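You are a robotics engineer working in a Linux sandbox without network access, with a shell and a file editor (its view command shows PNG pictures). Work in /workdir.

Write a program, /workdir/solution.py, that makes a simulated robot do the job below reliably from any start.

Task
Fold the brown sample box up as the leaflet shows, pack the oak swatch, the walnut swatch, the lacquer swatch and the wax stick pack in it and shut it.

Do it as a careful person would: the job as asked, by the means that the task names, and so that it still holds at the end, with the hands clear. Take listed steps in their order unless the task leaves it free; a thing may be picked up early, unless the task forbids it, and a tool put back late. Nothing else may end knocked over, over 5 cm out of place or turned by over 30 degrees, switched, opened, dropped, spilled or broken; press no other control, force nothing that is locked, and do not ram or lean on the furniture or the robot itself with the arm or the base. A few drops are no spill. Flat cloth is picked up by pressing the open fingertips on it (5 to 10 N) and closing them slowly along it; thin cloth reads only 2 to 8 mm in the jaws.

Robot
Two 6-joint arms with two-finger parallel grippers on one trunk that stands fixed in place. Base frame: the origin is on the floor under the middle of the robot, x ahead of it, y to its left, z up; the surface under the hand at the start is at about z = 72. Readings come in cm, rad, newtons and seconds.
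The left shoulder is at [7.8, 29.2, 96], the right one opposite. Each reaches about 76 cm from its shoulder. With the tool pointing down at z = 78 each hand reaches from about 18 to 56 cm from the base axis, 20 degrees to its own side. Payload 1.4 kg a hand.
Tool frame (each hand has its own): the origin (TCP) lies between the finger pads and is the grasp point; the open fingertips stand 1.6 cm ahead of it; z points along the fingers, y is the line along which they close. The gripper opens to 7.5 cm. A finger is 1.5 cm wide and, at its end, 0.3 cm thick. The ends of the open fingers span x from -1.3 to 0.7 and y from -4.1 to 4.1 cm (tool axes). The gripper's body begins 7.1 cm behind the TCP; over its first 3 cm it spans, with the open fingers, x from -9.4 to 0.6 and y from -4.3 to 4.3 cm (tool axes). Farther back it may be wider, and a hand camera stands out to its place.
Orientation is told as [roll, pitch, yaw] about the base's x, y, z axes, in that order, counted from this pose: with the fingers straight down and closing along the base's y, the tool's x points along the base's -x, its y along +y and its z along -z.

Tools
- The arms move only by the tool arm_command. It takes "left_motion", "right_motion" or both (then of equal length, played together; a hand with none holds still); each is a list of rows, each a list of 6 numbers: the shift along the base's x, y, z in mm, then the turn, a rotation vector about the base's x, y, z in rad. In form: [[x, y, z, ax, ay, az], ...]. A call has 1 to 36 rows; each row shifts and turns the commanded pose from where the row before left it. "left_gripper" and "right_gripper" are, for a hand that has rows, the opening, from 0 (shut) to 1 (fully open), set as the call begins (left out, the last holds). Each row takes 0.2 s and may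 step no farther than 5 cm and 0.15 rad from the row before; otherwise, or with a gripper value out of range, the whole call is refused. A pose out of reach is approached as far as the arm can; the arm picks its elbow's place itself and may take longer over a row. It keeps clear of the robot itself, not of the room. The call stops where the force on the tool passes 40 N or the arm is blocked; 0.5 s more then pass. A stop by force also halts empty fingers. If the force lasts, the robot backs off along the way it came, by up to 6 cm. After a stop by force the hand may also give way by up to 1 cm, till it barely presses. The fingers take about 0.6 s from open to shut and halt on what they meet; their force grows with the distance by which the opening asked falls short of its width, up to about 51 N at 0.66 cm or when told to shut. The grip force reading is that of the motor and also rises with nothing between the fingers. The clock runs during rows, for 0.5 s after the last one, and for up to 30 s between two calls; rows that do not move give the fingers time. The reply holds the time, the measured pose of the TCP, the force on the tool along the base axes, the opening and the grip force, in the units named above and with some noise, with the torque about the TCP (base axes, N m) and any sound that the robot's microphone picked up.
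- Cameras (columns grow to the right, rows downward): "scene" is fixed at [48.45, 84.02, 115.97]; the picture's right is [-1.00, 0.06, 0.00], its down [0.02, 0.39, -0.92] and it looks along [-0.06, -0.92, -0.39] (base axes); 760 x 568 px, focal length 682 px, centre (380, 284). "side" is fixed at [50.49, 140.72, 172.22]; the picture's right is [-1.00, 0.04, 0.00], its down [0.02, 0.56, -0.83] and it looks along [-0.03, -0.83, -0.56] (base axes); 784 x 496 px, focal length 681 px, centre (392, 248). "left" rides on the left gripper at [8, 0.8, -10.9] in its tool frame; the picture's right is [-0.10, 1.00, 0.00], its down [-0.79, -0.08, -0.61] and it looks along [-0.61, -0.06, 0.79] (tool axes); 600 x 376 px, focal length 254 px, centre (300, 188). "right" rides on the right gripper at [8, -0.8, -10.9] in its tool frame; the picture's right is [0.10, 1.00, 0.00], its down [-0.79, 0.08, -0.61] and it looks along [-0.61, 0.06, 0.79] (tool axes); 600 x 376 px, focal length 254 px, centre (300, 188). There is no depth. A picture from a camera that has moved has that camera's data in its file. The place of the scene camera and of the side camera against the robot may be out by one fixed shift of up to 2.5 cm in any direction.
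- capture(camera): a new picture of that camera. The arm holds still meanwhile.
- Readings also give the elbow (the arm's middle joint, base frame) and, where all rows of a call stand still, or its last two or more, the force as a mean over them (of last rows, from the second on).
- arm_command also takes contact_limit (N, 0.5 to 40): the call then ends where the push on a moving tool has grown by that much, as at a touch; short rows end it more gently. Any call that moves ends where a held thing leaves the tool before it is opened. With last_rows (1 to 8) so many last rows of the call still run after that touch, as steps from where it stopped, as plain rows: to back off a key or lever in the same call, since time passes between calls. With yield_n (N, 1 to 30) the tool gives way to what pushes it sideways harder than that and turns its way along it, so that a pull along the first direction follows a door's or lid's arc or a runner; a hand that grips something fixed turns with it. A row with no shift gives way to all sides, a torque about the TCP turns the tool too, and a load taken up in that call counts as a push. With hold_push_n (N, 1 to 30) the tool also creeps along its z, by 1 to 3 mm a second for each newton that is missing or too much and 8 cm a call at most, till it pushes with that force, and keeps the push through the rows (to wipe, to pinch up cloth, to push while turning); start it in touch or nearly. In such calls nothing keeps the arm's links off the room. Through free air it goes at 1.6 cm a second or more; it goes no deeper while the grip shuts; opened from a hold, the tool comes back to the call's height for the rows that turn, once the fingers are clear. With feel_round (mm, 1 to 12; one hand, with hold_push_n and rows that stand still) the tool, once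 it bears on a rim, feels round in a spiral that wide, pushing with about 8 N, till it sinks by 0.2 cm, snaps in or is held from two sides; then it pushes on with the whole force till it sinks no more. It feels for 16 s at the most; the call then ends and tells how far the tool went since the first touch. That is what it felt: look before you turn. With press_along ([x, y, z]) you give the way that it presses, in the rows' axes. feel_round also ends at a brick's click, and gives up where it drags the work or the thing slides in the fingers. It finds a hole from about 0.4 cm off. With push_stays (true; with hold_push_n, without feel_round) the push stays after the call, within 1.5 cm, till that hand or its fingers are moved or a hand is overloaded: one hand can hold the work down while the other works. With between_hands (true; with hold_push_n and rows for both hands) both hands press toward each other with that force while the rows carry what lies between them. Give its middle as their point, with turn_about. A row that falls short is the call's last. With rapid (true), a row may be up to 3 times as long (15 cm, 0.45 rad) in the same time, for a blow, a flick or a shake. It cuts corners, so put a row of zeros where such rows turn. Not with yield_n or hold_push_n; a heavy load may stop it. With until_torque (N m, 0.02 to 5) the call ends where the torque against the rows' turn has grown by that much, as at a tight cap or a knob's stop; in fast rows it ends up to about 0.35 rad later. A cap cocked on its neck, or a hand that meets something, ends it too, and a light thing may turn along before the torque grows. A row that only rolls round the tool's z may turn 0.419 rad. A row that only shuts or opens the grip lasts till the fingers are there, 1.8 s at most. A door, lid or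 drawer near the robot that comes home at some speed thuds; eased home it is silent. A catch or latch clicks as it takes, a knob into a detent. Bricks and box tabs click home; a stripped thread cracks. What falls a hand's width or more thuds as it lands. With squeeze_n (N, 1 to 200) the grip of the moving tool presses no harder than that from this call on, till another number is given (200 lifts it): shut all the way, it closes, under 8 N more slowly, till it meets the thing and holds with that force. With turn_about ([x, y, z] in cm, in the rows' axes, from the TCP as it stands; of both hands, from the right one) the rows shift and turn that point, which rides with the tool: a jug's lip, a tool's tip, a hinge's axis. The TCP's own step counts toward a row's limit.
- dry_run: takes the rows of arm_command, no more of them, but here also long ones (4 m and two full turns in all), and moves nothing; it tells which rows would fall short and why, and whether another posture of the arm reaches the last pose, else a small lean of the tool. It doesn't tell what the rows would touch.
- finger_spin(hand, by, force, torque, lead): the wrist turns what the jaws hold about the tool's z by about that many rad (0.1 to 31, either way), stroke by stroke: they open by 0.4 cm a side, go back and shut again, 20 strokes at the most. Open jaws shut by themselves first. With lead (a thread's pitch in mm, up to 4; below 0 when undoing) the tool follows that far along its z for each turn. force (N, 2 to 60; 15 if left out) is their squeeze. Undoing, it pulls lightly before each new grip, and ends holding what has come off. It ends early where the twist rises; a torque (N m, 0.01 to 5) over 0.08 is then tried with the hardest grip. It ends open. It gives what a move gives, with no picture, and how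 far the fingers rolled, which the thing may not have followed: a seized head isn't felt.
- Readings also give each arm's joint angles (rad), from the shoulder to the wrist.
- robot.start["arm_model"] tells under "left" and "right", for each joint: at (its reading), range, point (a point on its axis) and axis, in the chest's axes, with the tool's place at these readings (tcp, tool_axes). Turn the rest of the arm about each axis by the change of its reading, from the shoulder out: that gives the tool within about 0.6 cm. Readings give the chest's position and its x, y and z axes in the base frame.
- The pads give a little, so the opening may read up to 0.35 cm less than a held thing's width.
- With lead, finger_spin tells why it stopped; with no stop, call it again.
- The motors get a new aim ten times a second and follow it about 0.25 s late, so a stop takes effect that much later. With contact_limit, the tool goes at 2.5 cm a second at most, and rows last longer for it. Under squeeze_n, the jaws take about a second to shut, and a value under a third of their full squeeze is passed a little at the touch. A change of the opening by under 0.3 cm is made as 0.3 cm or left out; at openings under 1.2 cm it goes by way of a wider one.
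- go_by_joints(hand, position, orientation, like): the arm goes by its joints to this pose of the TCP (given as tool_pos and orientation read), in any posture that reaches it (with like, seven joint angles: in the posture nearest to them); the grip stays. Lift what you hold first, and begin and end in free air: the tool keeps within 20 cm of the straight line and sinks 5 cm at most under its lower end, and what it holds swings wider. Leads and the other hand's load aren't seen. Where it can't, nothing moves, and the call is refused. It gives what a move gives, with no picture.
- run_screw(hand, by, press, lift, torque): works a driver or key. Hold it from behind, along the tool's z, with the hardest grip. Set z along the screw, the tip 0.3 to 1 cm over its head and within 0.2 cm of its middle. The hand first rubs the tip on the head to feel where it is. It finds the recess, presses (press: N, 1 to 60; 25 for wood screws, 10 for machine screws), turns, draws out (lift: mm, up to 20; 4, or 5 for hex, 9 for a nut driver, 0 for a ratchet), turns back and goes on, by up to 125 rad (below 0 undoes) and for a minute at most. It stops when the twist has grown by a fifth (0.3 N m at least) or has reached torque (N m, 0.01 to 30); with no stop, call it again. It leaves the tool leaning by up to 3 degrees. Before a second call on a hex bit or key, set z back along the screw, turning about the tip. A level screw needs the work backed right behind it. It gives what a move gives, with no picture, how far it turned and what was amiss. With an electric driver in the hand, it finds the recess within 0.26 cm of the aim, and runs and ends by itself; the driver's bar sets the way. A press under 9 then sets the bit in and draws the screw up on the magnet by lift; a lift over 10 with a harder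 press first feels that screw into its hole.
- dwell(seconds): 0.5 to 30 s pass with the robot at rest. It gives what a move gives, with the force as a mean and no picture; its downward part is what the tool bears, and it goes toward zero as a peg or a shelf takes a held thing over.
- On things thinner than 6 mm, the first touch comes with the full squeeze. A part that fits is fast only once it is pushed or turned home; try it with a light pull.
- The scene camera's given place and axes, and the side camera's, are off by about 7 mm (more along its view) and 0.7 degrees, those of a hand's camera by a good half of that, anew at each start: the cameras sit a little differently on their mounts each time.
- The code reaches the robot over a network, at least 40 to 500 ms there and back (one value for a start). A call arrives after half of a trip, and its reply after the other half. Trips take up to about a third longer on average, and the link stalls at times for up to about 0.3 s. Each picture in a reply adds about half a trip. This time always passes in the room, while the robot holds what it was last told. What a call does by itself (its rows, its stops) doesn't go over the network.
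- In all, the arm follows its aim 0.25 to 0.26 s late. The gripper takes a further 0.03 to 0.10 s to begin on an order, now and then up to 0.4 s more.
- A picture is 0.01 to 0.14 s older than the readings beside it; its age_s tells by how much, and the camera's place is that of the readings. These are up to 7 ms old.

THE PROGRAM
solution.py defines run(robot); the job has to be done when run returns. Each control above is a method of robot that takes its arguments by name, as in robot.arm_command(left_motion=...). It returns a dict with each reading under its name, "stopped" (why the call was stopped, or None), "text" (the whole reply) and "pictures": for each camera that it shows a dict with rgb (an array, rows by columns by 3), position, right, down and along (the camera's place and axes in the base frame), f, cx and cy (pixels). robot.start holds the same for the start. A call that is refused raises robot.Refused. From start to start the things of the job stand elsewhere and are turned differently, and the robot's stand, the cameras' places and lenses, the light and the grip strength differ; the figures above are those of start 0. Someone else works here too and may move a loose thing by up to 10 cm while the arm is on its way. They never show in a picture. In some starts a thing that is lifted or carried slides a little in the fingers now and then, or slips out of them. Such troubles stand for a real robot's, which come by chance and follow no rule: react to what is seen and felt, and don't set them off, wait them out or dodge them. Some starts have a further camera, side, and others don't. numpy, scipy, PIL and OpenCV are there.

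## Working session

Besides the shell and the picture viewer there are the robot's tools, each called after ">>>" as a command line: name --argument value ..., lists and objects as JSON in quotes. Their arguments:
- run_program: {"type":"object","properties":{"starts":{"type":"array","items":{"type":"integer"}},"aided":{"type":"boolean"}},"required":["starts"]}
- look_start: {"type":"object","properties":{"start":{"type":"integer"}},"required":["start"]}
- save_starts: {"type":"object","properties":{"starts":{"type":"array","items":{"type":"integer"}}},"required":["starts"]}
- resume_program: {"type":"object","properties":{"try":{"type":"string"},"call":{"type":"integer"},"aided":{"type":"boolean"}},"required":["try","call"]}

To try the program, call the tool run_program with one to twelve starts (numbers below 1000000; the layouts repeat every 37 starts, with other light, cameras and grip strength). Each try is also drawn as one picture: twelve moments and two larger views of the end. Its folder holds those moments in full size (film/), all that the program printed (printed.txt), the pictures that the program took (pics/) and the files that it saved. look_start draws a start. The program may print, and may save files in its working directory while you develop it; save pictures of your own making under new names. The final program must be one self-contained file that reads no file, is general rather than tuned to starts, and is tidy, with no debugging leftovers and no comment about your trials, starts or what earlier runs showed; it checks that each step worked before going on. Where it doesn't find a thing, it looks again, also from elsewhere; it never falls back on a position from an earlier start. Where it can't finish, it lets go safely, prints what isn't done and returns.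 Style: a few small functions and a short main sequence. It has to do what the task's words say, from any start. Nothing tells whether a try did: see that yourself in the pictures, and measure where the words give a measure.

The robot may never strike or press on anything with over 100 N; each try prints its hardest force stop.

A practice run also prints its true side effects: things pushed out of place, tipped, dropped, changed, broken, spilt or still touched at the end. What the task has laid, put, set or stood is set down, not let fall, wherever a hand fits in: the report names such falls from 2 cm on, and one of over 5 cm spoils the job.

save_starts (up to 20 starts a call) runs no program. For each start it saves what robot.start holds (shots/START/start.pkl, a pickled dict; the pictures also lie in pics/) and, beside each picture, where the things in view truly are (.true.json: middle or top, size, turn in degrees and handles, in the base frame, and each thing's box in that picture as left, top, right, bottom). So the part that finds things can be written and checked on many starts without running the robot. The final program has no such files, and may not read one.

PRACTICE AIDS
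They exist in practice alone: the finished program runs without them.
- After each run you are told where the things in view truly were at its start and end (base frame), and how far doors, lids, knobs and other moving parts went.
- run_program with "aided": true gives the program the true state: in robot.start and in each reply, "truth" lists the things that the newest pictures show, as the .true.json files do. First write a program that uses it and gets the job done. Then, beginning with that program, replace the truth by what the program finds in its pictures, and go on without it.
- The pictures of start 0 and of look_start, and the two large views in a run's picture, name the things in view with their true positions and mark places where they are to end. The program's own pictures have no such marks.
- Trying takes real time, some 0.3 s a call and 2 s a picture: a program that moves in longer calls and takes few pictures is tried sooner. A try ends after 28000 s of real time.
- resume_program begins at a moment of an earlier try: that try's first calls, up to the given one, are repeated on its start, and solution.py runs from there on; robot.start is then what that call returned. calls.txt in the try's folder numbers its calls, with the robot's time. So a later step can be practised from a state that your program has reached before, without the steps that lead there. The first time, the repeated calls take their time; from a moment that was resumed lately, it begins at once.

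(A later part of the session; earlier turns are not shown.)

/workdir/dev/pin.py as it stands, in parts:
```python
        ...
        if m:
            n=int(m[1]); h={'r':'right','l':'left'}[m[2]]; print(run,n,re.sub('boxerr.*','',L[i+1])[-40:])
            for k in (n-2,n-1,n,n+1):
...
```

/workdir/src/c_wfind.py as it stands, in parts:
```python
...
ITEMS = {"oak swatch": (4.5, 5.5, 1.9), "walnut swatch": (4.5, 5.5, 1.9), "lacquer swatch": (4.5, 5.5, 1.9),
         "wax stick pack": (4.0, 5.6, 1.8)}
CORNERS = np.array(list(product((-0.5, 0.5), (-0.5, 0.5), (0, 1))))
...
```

View /tmp/m.png

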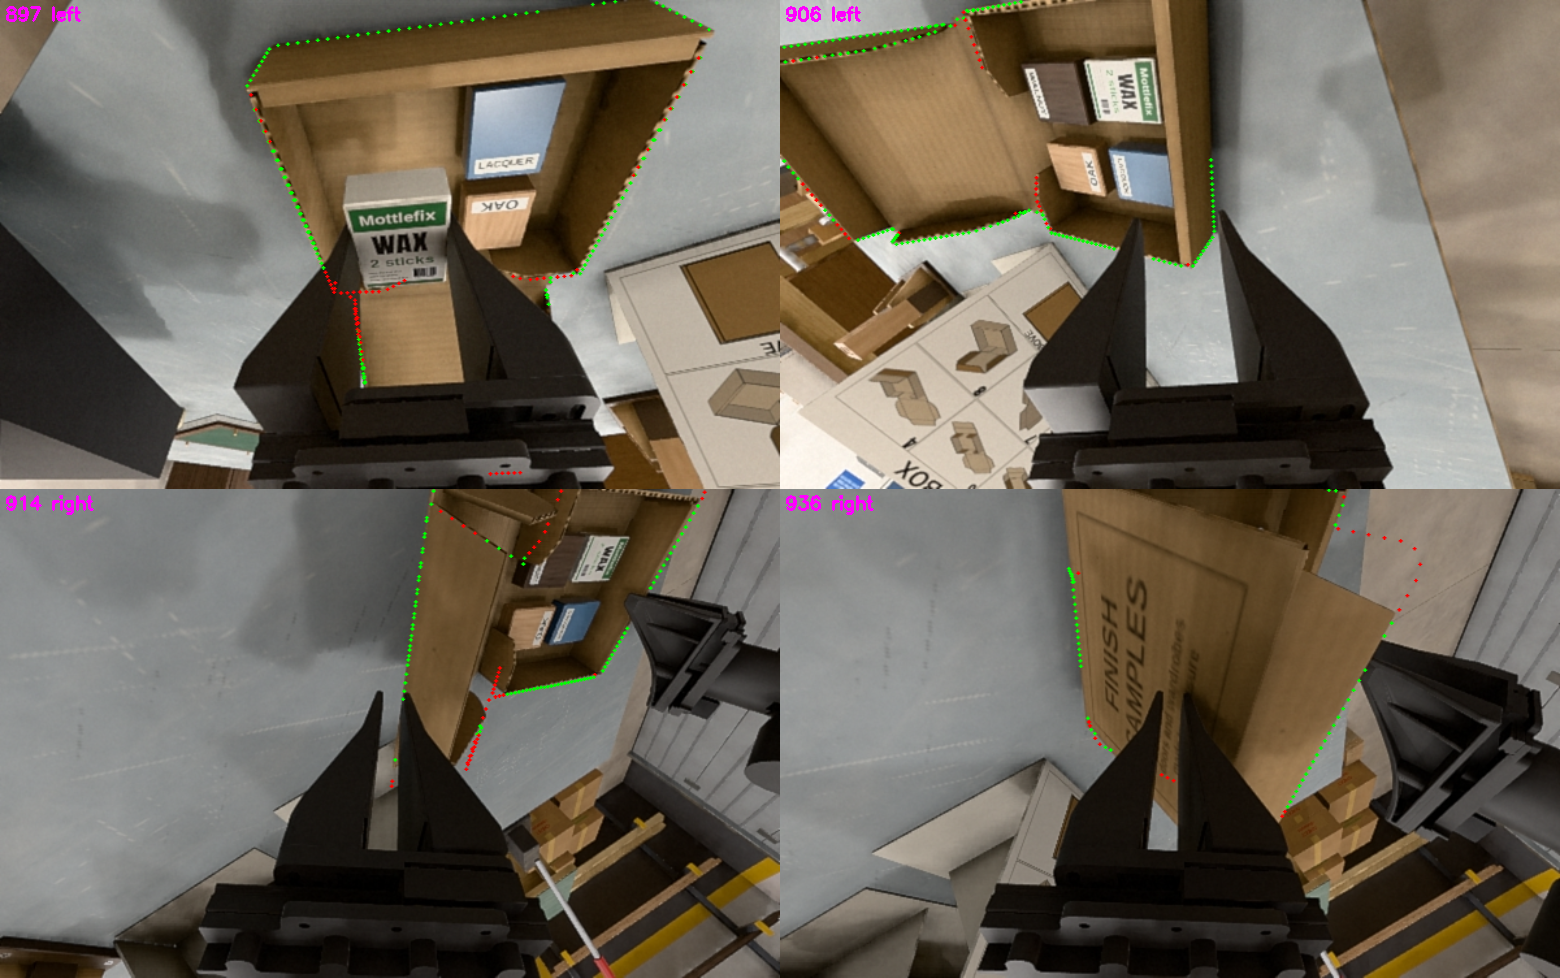

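```bash
cd /workdir; for s in 3 4 17 34; do echo == $s; awk '/--- raise/{f=1} f' runs/071_start$s/log.txt | grep -e '--- carry' -e sight -e picked -e miss -e FAILED -e '^items' -e 'TXT.*reach' | cut -c1-150 | sed 's/ swatch//; s/stick pack//; s/boxerr.*//; s/, approached as far as the arm can//' | awk '/carry/{printf "\n"} {printf "%s |",$0}' | sed 's/  */ /g' | cut -c1-520 | tail -n +2; echo; done
```

```text
== 3
--- carry oak left 270 36 1 0 [-3.2,3.3,0.3] -360 3 | sight 970 oak [-0.2,-0.1,-0.1] 1.18 | sight 972 oak [0.1,0.0,-0.1] 0.35 | picked 976 l tip [-16.7,-20.5,0.5] w 4.47 g 14 F [1,0,1] | miss [-0.24,-0.0,-0.07] 1.66 |
--- carry walnut left 284 51 1 1.8 [-14.39,-20.51,0.0] -321.59 3 | sight 989 walnut [-0.2,0.2,-0.4] 3.48 | sight 991 walnut [0.6,-0.4,-0.1] 2.04 | picked 995 l tip [-27.2,-7.6,1.0] w 4.44 g 14 F [0,-1,1] | miss [-0.08,0.0,-0.06] 0.99 |
--- carry walnut left 270 30 1 0 [3.2,3.3,0.3] -360 3 | sight 1004 walnut [-0.9,0.3,-0.4] 10.97 | sight 1006 walnut [0.3,0.1,-0.5] 1.0 | picked 1010 l tip [-15.5,-19.5,0.1] w 4.47 g 14 F [0,0,0] | miss [-0.15,0.24,-0.03] 1.66 |
--- carry lacquer right 90 12 1 0 [-3.2,-2.6,0.3] -180 2 | sight 1022 lacquer [0.6,1.6,0.0] 0.22 | sight 1024 lacquer [0.0,-0.0,-0.1] -0.31 | picked 1028 r tip [11.2,43.9,0.1] w 4.47 g 14 F [1,-1,0] | miss [0.01,-0.07,-0.34] 1.36 |
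--- carry wax left -16 53 1 2.3 [-14.57,-20.24,0.0] -21.43 3 | sight 1042 wax [0.1,0.0,-0.1] -0.11 | sight 1045 wax [0.2,-0.1,-0.0] -1.28 | picked 1048 l tip [-35.9,-15.9,0.9] w 0.0 g 0 F [0,0,0] | miss [0.12,0.11,-0.37] 0.87 |!!! FAILED 1048 pack wax the fingers missed the wax stick pack |items True wax [76.1,11.2] |!!! FAILED 1060 pack wax the wax stick pack is out of reach |items True wax [75.9,11.1] |!!! FAILED 1069 pack wax the wax stick pack is out of reach |items True wax [76.0,11.3] |!!! FAILED 1078 pack wa

== 4
--- carry oak left 194 46 1 1.2 [-24.11,-11.18,0.0] -250.33 3 | sight 920 oak [1.5,-0.3,-0.4] 5.56 | sight 925 oak [-0.0,-1.3,-0.0] -68.04 |!!! FAILED 925 pack oak the oak swatch was moved |
--- carry oak left 180 42 1 0 [-2.9,3.3,0.3] -270 3 | sight 927 oak [0.9,0.8,0.2] 67.49 |!!! FAILED 927 pack oak the oak swatch was moved |
--- carry oak left 180 42 1 0 [-2.9,3.3,0.3] -270 3 | sight 929 oak [-0.9,0.5,-0.5] 0.32 | sight 933 oak [-0.5,-0.7,0.2] -79.01 | picked 936 l tip [-44.8,-8.6,0.7] w 5.43 g 13 F [0,0,0] | miss [-0.08,0.26,-0.11] 0.82 |
--- carry wax left 180 22 1 0 [-24.08,-10.11,0.0] -237.49 3 | sight 949 wax [1.9,0.2,0.0] 5.43 | sight 951 wax [-0.1,0.1,-0.1] 0.2 | picked 956 l tip [-35.2,-12.4,0.4] w 5.56 g 9 F [0,1,0] | miss [0.03,-0.01,0.01] 1.2 |
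--- carry lacquer right -14 51 1 1.8 [1.09,37.75,0.0] -35.36 3 | sight 968 lacquer [0.5,-0.0,-0.2] -2.58 | sight 974 lacquer [-0.3,0.2,-0.2] 0.54 | picked 978 r tip [-34.8,5.4,0.8] w 5.88 g 7 F [0,0,1] | miss [-0.04,-0.16,-0.15] 1.05 |
--- carry wax left 90 12 1 0 [-24.08,-10.11,0.0] -147.49 3 | sight 991 wax [0.0,0.6,0.5] -2.48 | sight 994 wax [-0.1,-0.1,0.6] -0.71 | picked 999 l tip [-24.0,-9.3,1.0] w 3.9 g 12 F [-1,0,2] | miss [-0.02,0.15,0.12] 1.1 |
--- carry wax left 90 12 1 0 [-24.08,-10.11,0.0] -147.49 3 | sight 1010 wax [0.4,-0.4,0.6] 0.54 | sight 1013 wax [0.3,-0.2,0.6] 0.61 | picked 1016 l tip [-23.5,-10.6,0.7] w 3.92 g 12 F [-1,0,0] | miss [0.09,-0.02,-0.27] 1.29 |
--- carry wax left 90 12 1 0 [-24.08,-10.11,0.0] -147.49 3 | sight 1027 wax [-0.2,0.7,0.5] -1.21 | sight 1030 wax [0.3,-0.5,0.6] 2.49 | picked 1037 l tip [-24.2,-9.6,1.2] w 3.9 g 11 F [0,0,0] | miss [-0.11,0.13,0.24] 1.19 |!!! FAILED 1044 pack walnut the walnut swatch cannot be brought into the box |items True wal [76.1,14.1] lac [50.6,-46.3] wax [47.7,8.7] |
--- carry walnut left 270 53 1 2.6 [-34.98,-17.51,0.0] -310.1 3 | sight 1059 walnut [1.2,0.7,-0.9] -0.51 | sight 1062 walnut [-1.2,-9.7,1.9] -37.64 |!!! FAILED 1062 pack walnut the walnut swatch was moved |
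--- carry walnut left -16 53 1 2.3 [-34.98,-17.51,0.0] -24.1 3 | sight 1064 walnut [8.0,-12.2,1.8] -84.22 |!!! FAILED 1064 pack walnut the walnut swatch was moved |
--- carry walnut left 270 22 1 0 [-3.2,-2.6,0.3] -360 2 | sight 1066 walnut [9.2,-4.7,4.9] -85.44 |!!! FAILED 1066 pack walnut the walnut swatch was moved |
--- carry walnut left 270 12 1 0 [-3.2,-2.6,0.3] -360 2 | sight 1068 walnut [13.1,3.8,2.9] 82.35 |!!! FAILED 1068 pack walnut the walnut swatch was moved |
--- carry walnut left 270 12 1 0 [-3.2,-2.6,0.3] -360 2 | sight 1070 walnut [4.4,1.7,1.0] 82.89 |!!! FAILED 1070 pack walnut the walnut swatch was moved | spot, yaw = sight_item(hand, name, 14) | File "solution.py", line 1988, in sight_item |

== 17
--- carry oak left 270 30 1 0 [-3.2,3.3,0.3] -360 3 | sight 737 oak [1.2,0.8,-0.2] 1.36 | sight 741 oak [-0.1,0.1,-0.4] -0.78 | picked 746 l tip [-25.0,-27.0,0.0] w 4.47 g 13 F [0,0,1] | miss [-0.06,-0.03,-0.29] 1.53 |
--- carry walnut left 90 22 1 0 [3.2,3.3,0.3] -180 3 | sight 762 walnut [1.0,0.2,-0.1] -2.57 | sight 766 walnut [-0.1,-0.0,-0.1] -0.27 | picked 771 l tip [-13.2,-25.7,0.4] w 4.46 g 13 F [1,0,0] | miss [-0.14,0.04,-0.06] 1.55 |
--- carry lacquer left 270 53 1 2.6 [-19.73,-25.5,0.0] -298.69 3 | sight 787 lacquer [1.0,1.2,-0.5] 0.46 | sight 790 lacquer [-0.1,0.1,-0.6] 4.76 | picked 797 l tip [-41.9,-21.9,1.0] w 4.42 g 12 F [0,0,0] | miss [0.05,0.01,0.08] 0.59 |
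--- carry lacquer left 270 22 1 0 [-3.2,-2.6,0.3] -360 2 | sight 808 lacquer [-0.3,0.3,-0.4] -2.28 | sight 812 lacquer [-0.0,0.0,-0.3] 4.05 | picked 816 l tip [-20.4,-25.0,0.2] w 4.5 g 13 F [1,-1,1] | miss [-0.04,0.05,-0.16] 1.53 |
--- carry wax left 256 46 1 1.2 [-19.78,-22.35,0.0] -289.31 3 | sight 828 wax [1.1,0.6,-0.3] -2.55 | sight 831 wax [1.2,-0.2,0.3] -2.1 | picked 837 l tip [-31.2,-12.4,1.1] w 0.0 g 0 F [0,0,0] | miss [-0.17,0.14,0.16] 1.09 |!!! FAILED 837 pack wax the fingers missed the wax stick pack |items True wax [68.0,5.4] |
--- carry wax left 196 53 1 2.3 [-15.9,-20.07,0.0] -236.83 3 | sight 852 wax [1.7,-4.7,1.2] -89.26 |!!! FAILED 852 pack wax the wax stick pack was moved |
--- carry wax left 256 46 1 1.2 [-20.29,-25.14,0.0] -288.7 3 | sight 854 wax [-0.0,2.9,0.6] -51.1 |!!! FAILED 854 pack wax the wax stick pack was moved |
--- carry wax left 180 46 1 1.2 [-15.9,-20.07,0.0] -220.83 3 | sight 856 wax [-0.1,-1.7,0.5] -46.78 |!!! FAILED 856 pack wax the wax stick pack was moved |
--- carry wax left 166 46 1 1.2 [-15.9,-20.07,0.0] -206.83 3 | sight 858 wax [-0.3,0.9,0.1] -85.97 | sight 861 wax [1.3,1.2,0.8] 32.77 |!!! FAILED 861 pack wax the wax stick pack was moved |
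--- carry wax left 90 42 1 0 [3.2,-2.6,0.3] -180 1 | sight 863 wax [-1.6,-1.8,0.2] 56.78 |!!! FAILED 863 pack wax the wax stick pack was moved | spot, yaw = sight_item(hand, name, 14) | File "solution.py", line 1988, in sight_item |

== 34
--- carry oak left 90 30 1 0 [-3.2,3.3,0.3] -180 3 | sight 681 oak [0.5,-0.7,-0.2] 0.02 | sight 684 oak [-0.0,0.2,-0.3] 0.35 | picked 688 l tip [-26.4,-15.6,0.2] w 4.45 g 14 F [1,-1,0] | miss [-0.21,0.18,-0.16] 1.13 |
--- carry walnut left 284 51 1 1.8 [-20.56,-23.86,0.0] -317.47 3 | sight 702 walnut [-0.5,-0.1,-0.4] -1.74 | sight 705 walnut [0.4,0.2,-0.3] -0.14 | picked 708 l tip [-42.0,-19.3,0.5] w 4.45 g 14 F [0,0,1] | miss [-0.1,-0.01,-0.34] 0.94 |
--- carry walnut left 270 22 1 0 [3.2,3.3,0.3] -360 3 | sight 719 walnut [0.5,-0.6,-0.5] 11.51 | sight 721 walnut [0.9,-0.3,-0.6] 0.3 | picked 725 l tip [-19.4,-24.6,-0.2] w 4.45 g 14 F [2,-2,0] | miss [0.02,-0.08,-0.25] 1.76 |
--- carry lacquer left 166 51 1 1.8 [-19.57,-21.01,0.0] -202.47 3 | sight 738 lacquer [0.3,0.2,-0.2] -4.16 | sight 740 lacquer [-0.3,-0.1,-0.3] 1.46 | picked 744 l tip [-27.3,1.5,0.7] w 5.6 g 10 F [-1,2,1] | miss [-0.23,-0.14,-0.16] 0.85 |
--- carry lacquer left 90 12 1 0 [-3.2,-2.6,0.3] -180 2 | sight 755 lacquer [-0.1,-0.6,-0.3] -7.87 | sight 757 lacquer [-0.0,0.2,-0.4] 0.59 | picked 761 l tip [-19.6,-21.2,-0.2] w 4.47 g 13 F [-1,0,0] | miss [-0.02,0.07,-0.36] 1.33 |
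--- carry wax left 106 53 1 2.3 [-20.77,-20.38,0.0] -145.38 3 | sight 773 wax [0.6,-1.2,0.3] 1.53 | sight 777 wax [0.6,-1.1,0.7] 3.01 | picked 781 l tip [-34.9,-7.4,1.3] w 0.0 g 0 F [-1,0,0] | miss [0.12,-0.11,-0.6] 1.09 |!!! FAILED 781 pack wax the fingers missed the wax stick pack |items True wax [71.8,5.4] |
--- carry wax left 286 53 1 2.3 [-20.96,-20.46,0.0] -325.89 3 | sight 796 wax [0.4,-1.4,0.3] 2.07 | sight 799 wax [0.7,-0.7,0.6] 3.01 | picked 802 l tip [-35.1,-7.0,1.8] w 0.03 g 0 F [0,1,1] | miss [-0.05,0.17,-0.03] 1.07 |!!! FAILED 802 pack wax the fingers missed the wax stick pack |items True wax [71.9,5.5] |
--- carry wax left 286 53 1 2.3 [-20.85,-20.44,0.0] -325.92 3 | sight 817 wax [0.5,-1.3,0.3] 2.1 | sight 820 wax [0.6,-0.4,0.6] 2.01 | picked 823 l tip [-35.1,-6.6,1.8] w 0.0 g 42 F [0,-1,-1] | miss [-0.11,0.24,-0.03] 1.02 |!!! FAILED 823 pack wax the fingers missed the wax stick pack |items True wax [72.5,5.5] |
--- carry wax left -16 53 1 2.3 [-20.97,-20.43,0.0] -23.88 3 | sight 838 wax [0.6,-0.6,0.2] 1.61 | sight 840 wax [3.3,-0.1,1.5] 3.48 | picked 844 l tip [-32.4,-4.6,2.8] w 0.0 g 0 F [0,-1,1] | miss [-0.12,0.06,0.24] 0.78 |!!! FAILED 844 pack wax the fingers missed the wax stick pack |items True wax [72.6,5.5] |
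--- carry wax left -16 53 1 2.3 [-20.89,-20.43,0.0] -23.91 3 | sight 859 wax [0.9,-0.5,0.3] 2.54 | sight 861 wax [2.8,-0.3,1.3] -1.79 | picked 865 l tip [-32.5,-4.5,3.1] w 0.05 g 0 F [0,-1,0] | miss [-0.1,0.32,0.67] 0.87 |!!! FAILED 865 pack wax the fingers missed the wax stick pack |items True wax [72.4,5.4] |
--- carry wax left -16 53 1 2.3 [-21.11,-20.43,0.0] -23.9 3 | sight 880 wax [0.6,-0.6,0.2] 1.46 | sight 882 wax [3.6,-0.3,1.6] -1.05 |!!! FAILED 882 pack wax the wax stick pack was moved | spot, yaw = sight_item(hand, name, 6) | File "solution.py", line 1988, in sight_item |
```

```bash
cd /workdir; wc -l src/*; cat src/a_base.py src/b_model.py
```

```text
    92 src/a_base.py
   148 src/b_model.py
   198 src/c_view.py
   232 src/c_wfind.py
   125 src/d_kin.py
   332 src/e_cell.py
    93 src/e_survey.py
   590 src/f_fold.py
   120 src/g_lid.py
   198 src/h_items.py
    79 src/i_main.py
  2207 total
import re
from contextlib import contextmanager, suppress
from copy import copy
from functools import cached_property, lru_cache, partial
from itertools import product

import cv2
import numpy as np
from scipy.ndimage import distance_transform_edt, gaussian_filter1d, map_coordinates
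from scipy.optimize import minimize
from scipy.spatial.distance import cdist
from scipy.spatial.transform import Rotation

HANDS = ("left", "right")
DOWN = np.diag([-1.0, 1.0, -1.0])
X, Y, Z = np.eye(3)
TIP = 1.6
CARD = 0.3
TABLE = 72.0


def vec(*values):
    return np.array(values, float)


def unit(v):
    return v / np.maximum(np.linalg.norm(v, axis=-1, keepdims=True), 1e-9)


def rot(v):
    angle = float(np.sqrt(v[0] ** 2 + v[1] ** 2 + v[2] ** 2))
    if angle < 1e-12:
        return np.eye(3)
    k = np.array([[0, -v[2], v[1]], [v[2], 0, -v[0]], [-v[1], v[0], 0]]) / angle
    return np.eye(3) + np.sin(angle) * k + (1 - np.cos(angle)) * k @ k


def rotvec(matrix):
    return Rotation.from_matrix(matrix).as_rotvec()


def turn_z(degrees):
    return rot([0, 0, np.radians(degrees)])


def heading(degrees):
    return vec(np.cos(np.radians(degrees)), np.sin(np.radians(degrees)), 0)


def bearing(v):
    return np.degrees(np.arctan2(v[1], v[0]))


def wrap(degrees, period=360):
    return (degrees + period / 2) % period - period / 2


def ramp(values, none, full):
    return np.clip((values - none) / (full - none), 0, 1)


def tool_axes(back, camera):
    """The tool's axes when its body lies toward `back` of the fingertips and its camera toward `camera`."""
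    z = -unit(back)
    x = unit(camera - (camera @ z) * z)
    return np.array([x, np.cross(z, x), z]).T


def leaning(toward, degrees):
    return np.cos(np.radians(degrees)) * Z + np.sin(np.radians(degrees)) * toward


class Failed(Exception):
    """A step did not work."""


class Slipped(Failed):
    """What the fingers held has left them."""


class FellShort(Failed):
    """An arm did not reach a pose on its way."""


class Lost(Failed):
    """A thing is not seen where it should be."""


class Moved(Failed):
    """An item was found in a new place."""


# ---- The box: panels in the flat blank's frame (cm; x to its right, y to the lid) ----

def mirrored(half):
    return half + [(-x, y) for x, y in half[::-1]]


def make_panels():
    """name: (parent, point on the hinge, outward direction, outline)."""
    panels = {
        "floor": (None, (0, 0), (0, 1), mirrored([(8.65, -7.66), (8.65, 7.66)])),
        "front": ("floor", (0, -7.66), (0, -1), mirrored([(8.75, -12.36), (8.75, -7.66)])),
        "top": ("front", (0, -12.36), (0, -1), mirrored([(8.35, -13.04), (8.35, -12.36)])),
        "inner": ("top", (0, -13.04), (0, -1), mirrored([
            (3.0, -17.55), (3.15, -17.85), (6.3, -17.85), (6.45, -17.55), (8.02, -17.55), (8.35, -13.04)])),
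        "back": ("floor", (0, 7.66), (0, 1), mirrored([(8.5, 7.66), (8.5, 12.38)])),
        "lid": ("back", (0, 12.38), (0, 1), mirrored([(8.15, 12.38), (8.15, 26.65)])),
        "tuck": ("lid", (0, 26.65), (0, 1), mirrored([(7.75, 26.65), (6.55, 30.6)]))}
    for tag, s in (("R", 1), ("L", -1)):
        for name, parent, point, out, outline in (
                ("side", "floor", (8.65, 0), (1, 0), [(8.65, -7.33), (13.35, -7.33), (13.35, 7.33), (8.65, 7.33)]),
                ("fear", "side" + tag, (11, -7.33), (0, -1),
                 [(8.95, -13.3), (12.05, -13.3), (13.17, -11.4), (13.17, -7.33), (8.95, -7.33)]),
                ("bear", "side" + tag, (11, 7.33), (0, 1),
                 [(8.95, 7.33), (13.17, 7.33), (13.17, 10.85), (12.05, 12.75), (8.95, 12.75)]),
                ("wing", "lid", (8.15, 19.5), (1, 0),
                 [(8.15, 13.0), (9.15, 13.3), (10.1, 14.05), (11.1, 15.35), (12.08, 17.05), (12.08, 24.5), (8.15, 25.95)])):
            panels[name + tag] = (parent, (s * point[0], point[1]), (s * out[0], out[1]),
                                  [(s * x, y) for x, y in outline][::s])
    return {name: (parent, vec(*point, CARD / 2), vec(*out, 0), np.array(outline, float))
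            for name, (parent, point, out, outline) in panels.items()}


PANELS = make_panels()
NAMES = list(PANELS)
HINGES = [name for name in NAMES[1:] if name != "top"]
SLOTS = [np.array([(s * 2.9, -7.28), (s * 2.9, -6.76), (s * 6.6, -6.76), (s * 6.6, -7.28)][::s]) for s in (1, -1)]


def panel_frames(angles):
    """Each panel's turn and shift in the box frame, for hinge angles in degrees.

    The inner wall's angle is shared between the two creases of the wall's top.
    """
    frames = {"floor": (np.eye(3), np.zeros(3))}
    angles = {**angles, "top": angles["inner"] / 2, "inner": angles["inner"] / 2}
    for name in NAMES[1:]:
        parent, point, out, _ = PANELS[name]
        turn, shift = frames[parent]
        fold = rot(vec(out[1], -out[0], 0) * np.radians(angles[name]))
        frames[name] = (turn @ fold, shift + turn @ (point - fold @ point))
    return frames


def inside(outline, points):
    x, y = points[..., 0, None], points[..., 1, None]
    a, b = outline, np.roll(outline, -1, 0)
    rise = np.where(a[:, 1] == b[:, 1], 1e-9, b[:, 1] - a[:, 1])
    crossed = ((a[:, 1] > y) != (b[:, 1] > y)) & (x < a[:, 0] + (y - a[:, 1]) * (b[:, 0] - a[:, 0]) / rise)
    return crossed.sum(-1) % 2 == 1


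def make_rim():
    """Points along all panel edges: panel, place, outward normal, and whether the edge is a cut."""
    rim = []
    loops = [(i, PANELS[name][3]) for i, name in enumerate(NAMES)] + [(0, slot) for slot in SLOTS]
    for index, outline in loops:
        for a, b in zip(outline, np.roll(outline, -1, 0)):
            length = np.linalg.norm(b - a)
            if length < 0.9:
                continue
            normal = vec(b[1] - a[1], a[0] - b[0]) / length
            for t in np.linspace(0.35 / length, 1 - 0.35 / length, int(length * 2)):
                point = a + t * (b - a)
                joined = any(inside(p[3], point + 0.05 * normal) for i, p in enumerate(PANELS.values()) if i != index)
                rim.append((index, *point, CARD / 2, *normal, 0, not joined))
    rim = np.array(rim)
    return rim[:, 0].astype(int), rim[:, 1:4], rim[:, 4:7], rim[:, 7] > 0


RIM_PANEL, RIM_POINT, RIM_NORMAL, RIM_CUT = make_rim()


def make_grid():
    """Points all over each panel."""
    grid = np.mgrid[-13.3:13.4:0.7, -17.8:30.6:0.7, CARD / 2:CARD].reshape(3, -1).T
    return {name: np.r_[grid[inside(PANELS[name][3], grid)], RIM_POINT[RIM_PANEL == i]] for i, name in enumerate(NAMES)}


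GRID = make_grid()


def card_points(angles, without=()):
    frames = panel_frames(angles)
    return np.concatenate([GRID[name] @ frames[name][0].T + frames[name][1] for name in NAMES if name not in without])


def card_depths(frames, eye, points):
    """For each panel, where the rays from the eye through the points meet it (1 is at the point)."""
    depths = np.full((len(NAMES), len(points)), np.inf)
    for i, name in enumerate(NAMES):
        turn, shift = frames[name]
        start, ray = (eye - shift) @ turn, (points - eye) @ turn
        face = CARD if start[2] > CARD / 2 else 0.0
        t = (face - start[2]) / np.where(ray[:, 2] == 0, 1e-9, ray[:, 2])
        spot = start + t[:, None] * ray
        hit = (t > 0) & inside(PANELS[name][3], spot)
        if i == 0:
            hit &= ~(inside(SLOTS[0], spot) | inside(SLOTS[1], spot))
        depths[i, hit] = t[hit]
    return depths


def visible_edges(angles, eye):
    """Places where, seen from the eye, the card borders on the background or shows its flutes before other card.

    Returns the panels, the points, the edges' directions, directions that lead off the card, and which are flutes.
    """
    frames = panel_frames(angles)
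    turns = np.array([frames[name][0] for name in NAMES])[RIM_PANEL]
    shifts = np.array([frames[name][1] for name in NAMES])[RIM_PANEL]
    middle = np.einsum("nij,nj->ni", turns, RIM_POINT) + shifts
    out, up = np.einsum("nij,nj->ni", turns, RIM_NORMAL), turns[:, :, 2]
    along, view, reach = np.cross(up, out), unit(eye - middle), np.linalg.norm(eye - middle, axis=1)
    across = unit(np.cross(along, view))
    across *= np.sign((across * out).sum(1))[:, None]
    cut = RIM_CUT * CARD * (view * out).sum(1) / reach
    outer = middle + CARD / 2 * np.where(RIM_CUT[:, None], up * (np.sign((up * across).sum(1)) * np.where(cut > 0.004, 0.4, 1))[:, None], across)
    own = RIM_PANEL[None] == np.arange(len(NAMES))[:, None]
    shown = np.where(own, np.inf, card_depths(frames, eye, middle - across * 0.1)).min(0) > 1 - 0.25 / reach
    behind = np.where(own & (RIM_PANEL > 0), np.inf, card_depths(frames, eye, outer + across * 0.2)).min(0)
    rim = shown & np.isinf(behind) & ((cut > 0.004) | (np.abs((view * up).sum(1)) > 0.1))
    flutes = shown & (np.abs(RIM_NORMAL[:, 0]) > 0.5) & (behind > 1) & (cut > np.where(np.isinf(behind), 0.009, 0.004))
    both = np.r_[np.flatnonzero(rim), np.flatnonzero(flutes)]
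    return RIM_PANEL[both], np.r_[outer[rim], middle[flutes]], along[both], across[both], np.arange(len(both)) >= rim.sum()


def carried_by(hinge):
    """Which panels turn with a hinge."""
    moved = {hinge}
    for name in NAMES:
        if PANELS[name][0] in moved:
            moved.add(name)
    return np.array([name in moved for name in NAMES])


CARRIED = {hinge: carried_by(hinge) for hinge in HINGES}
```

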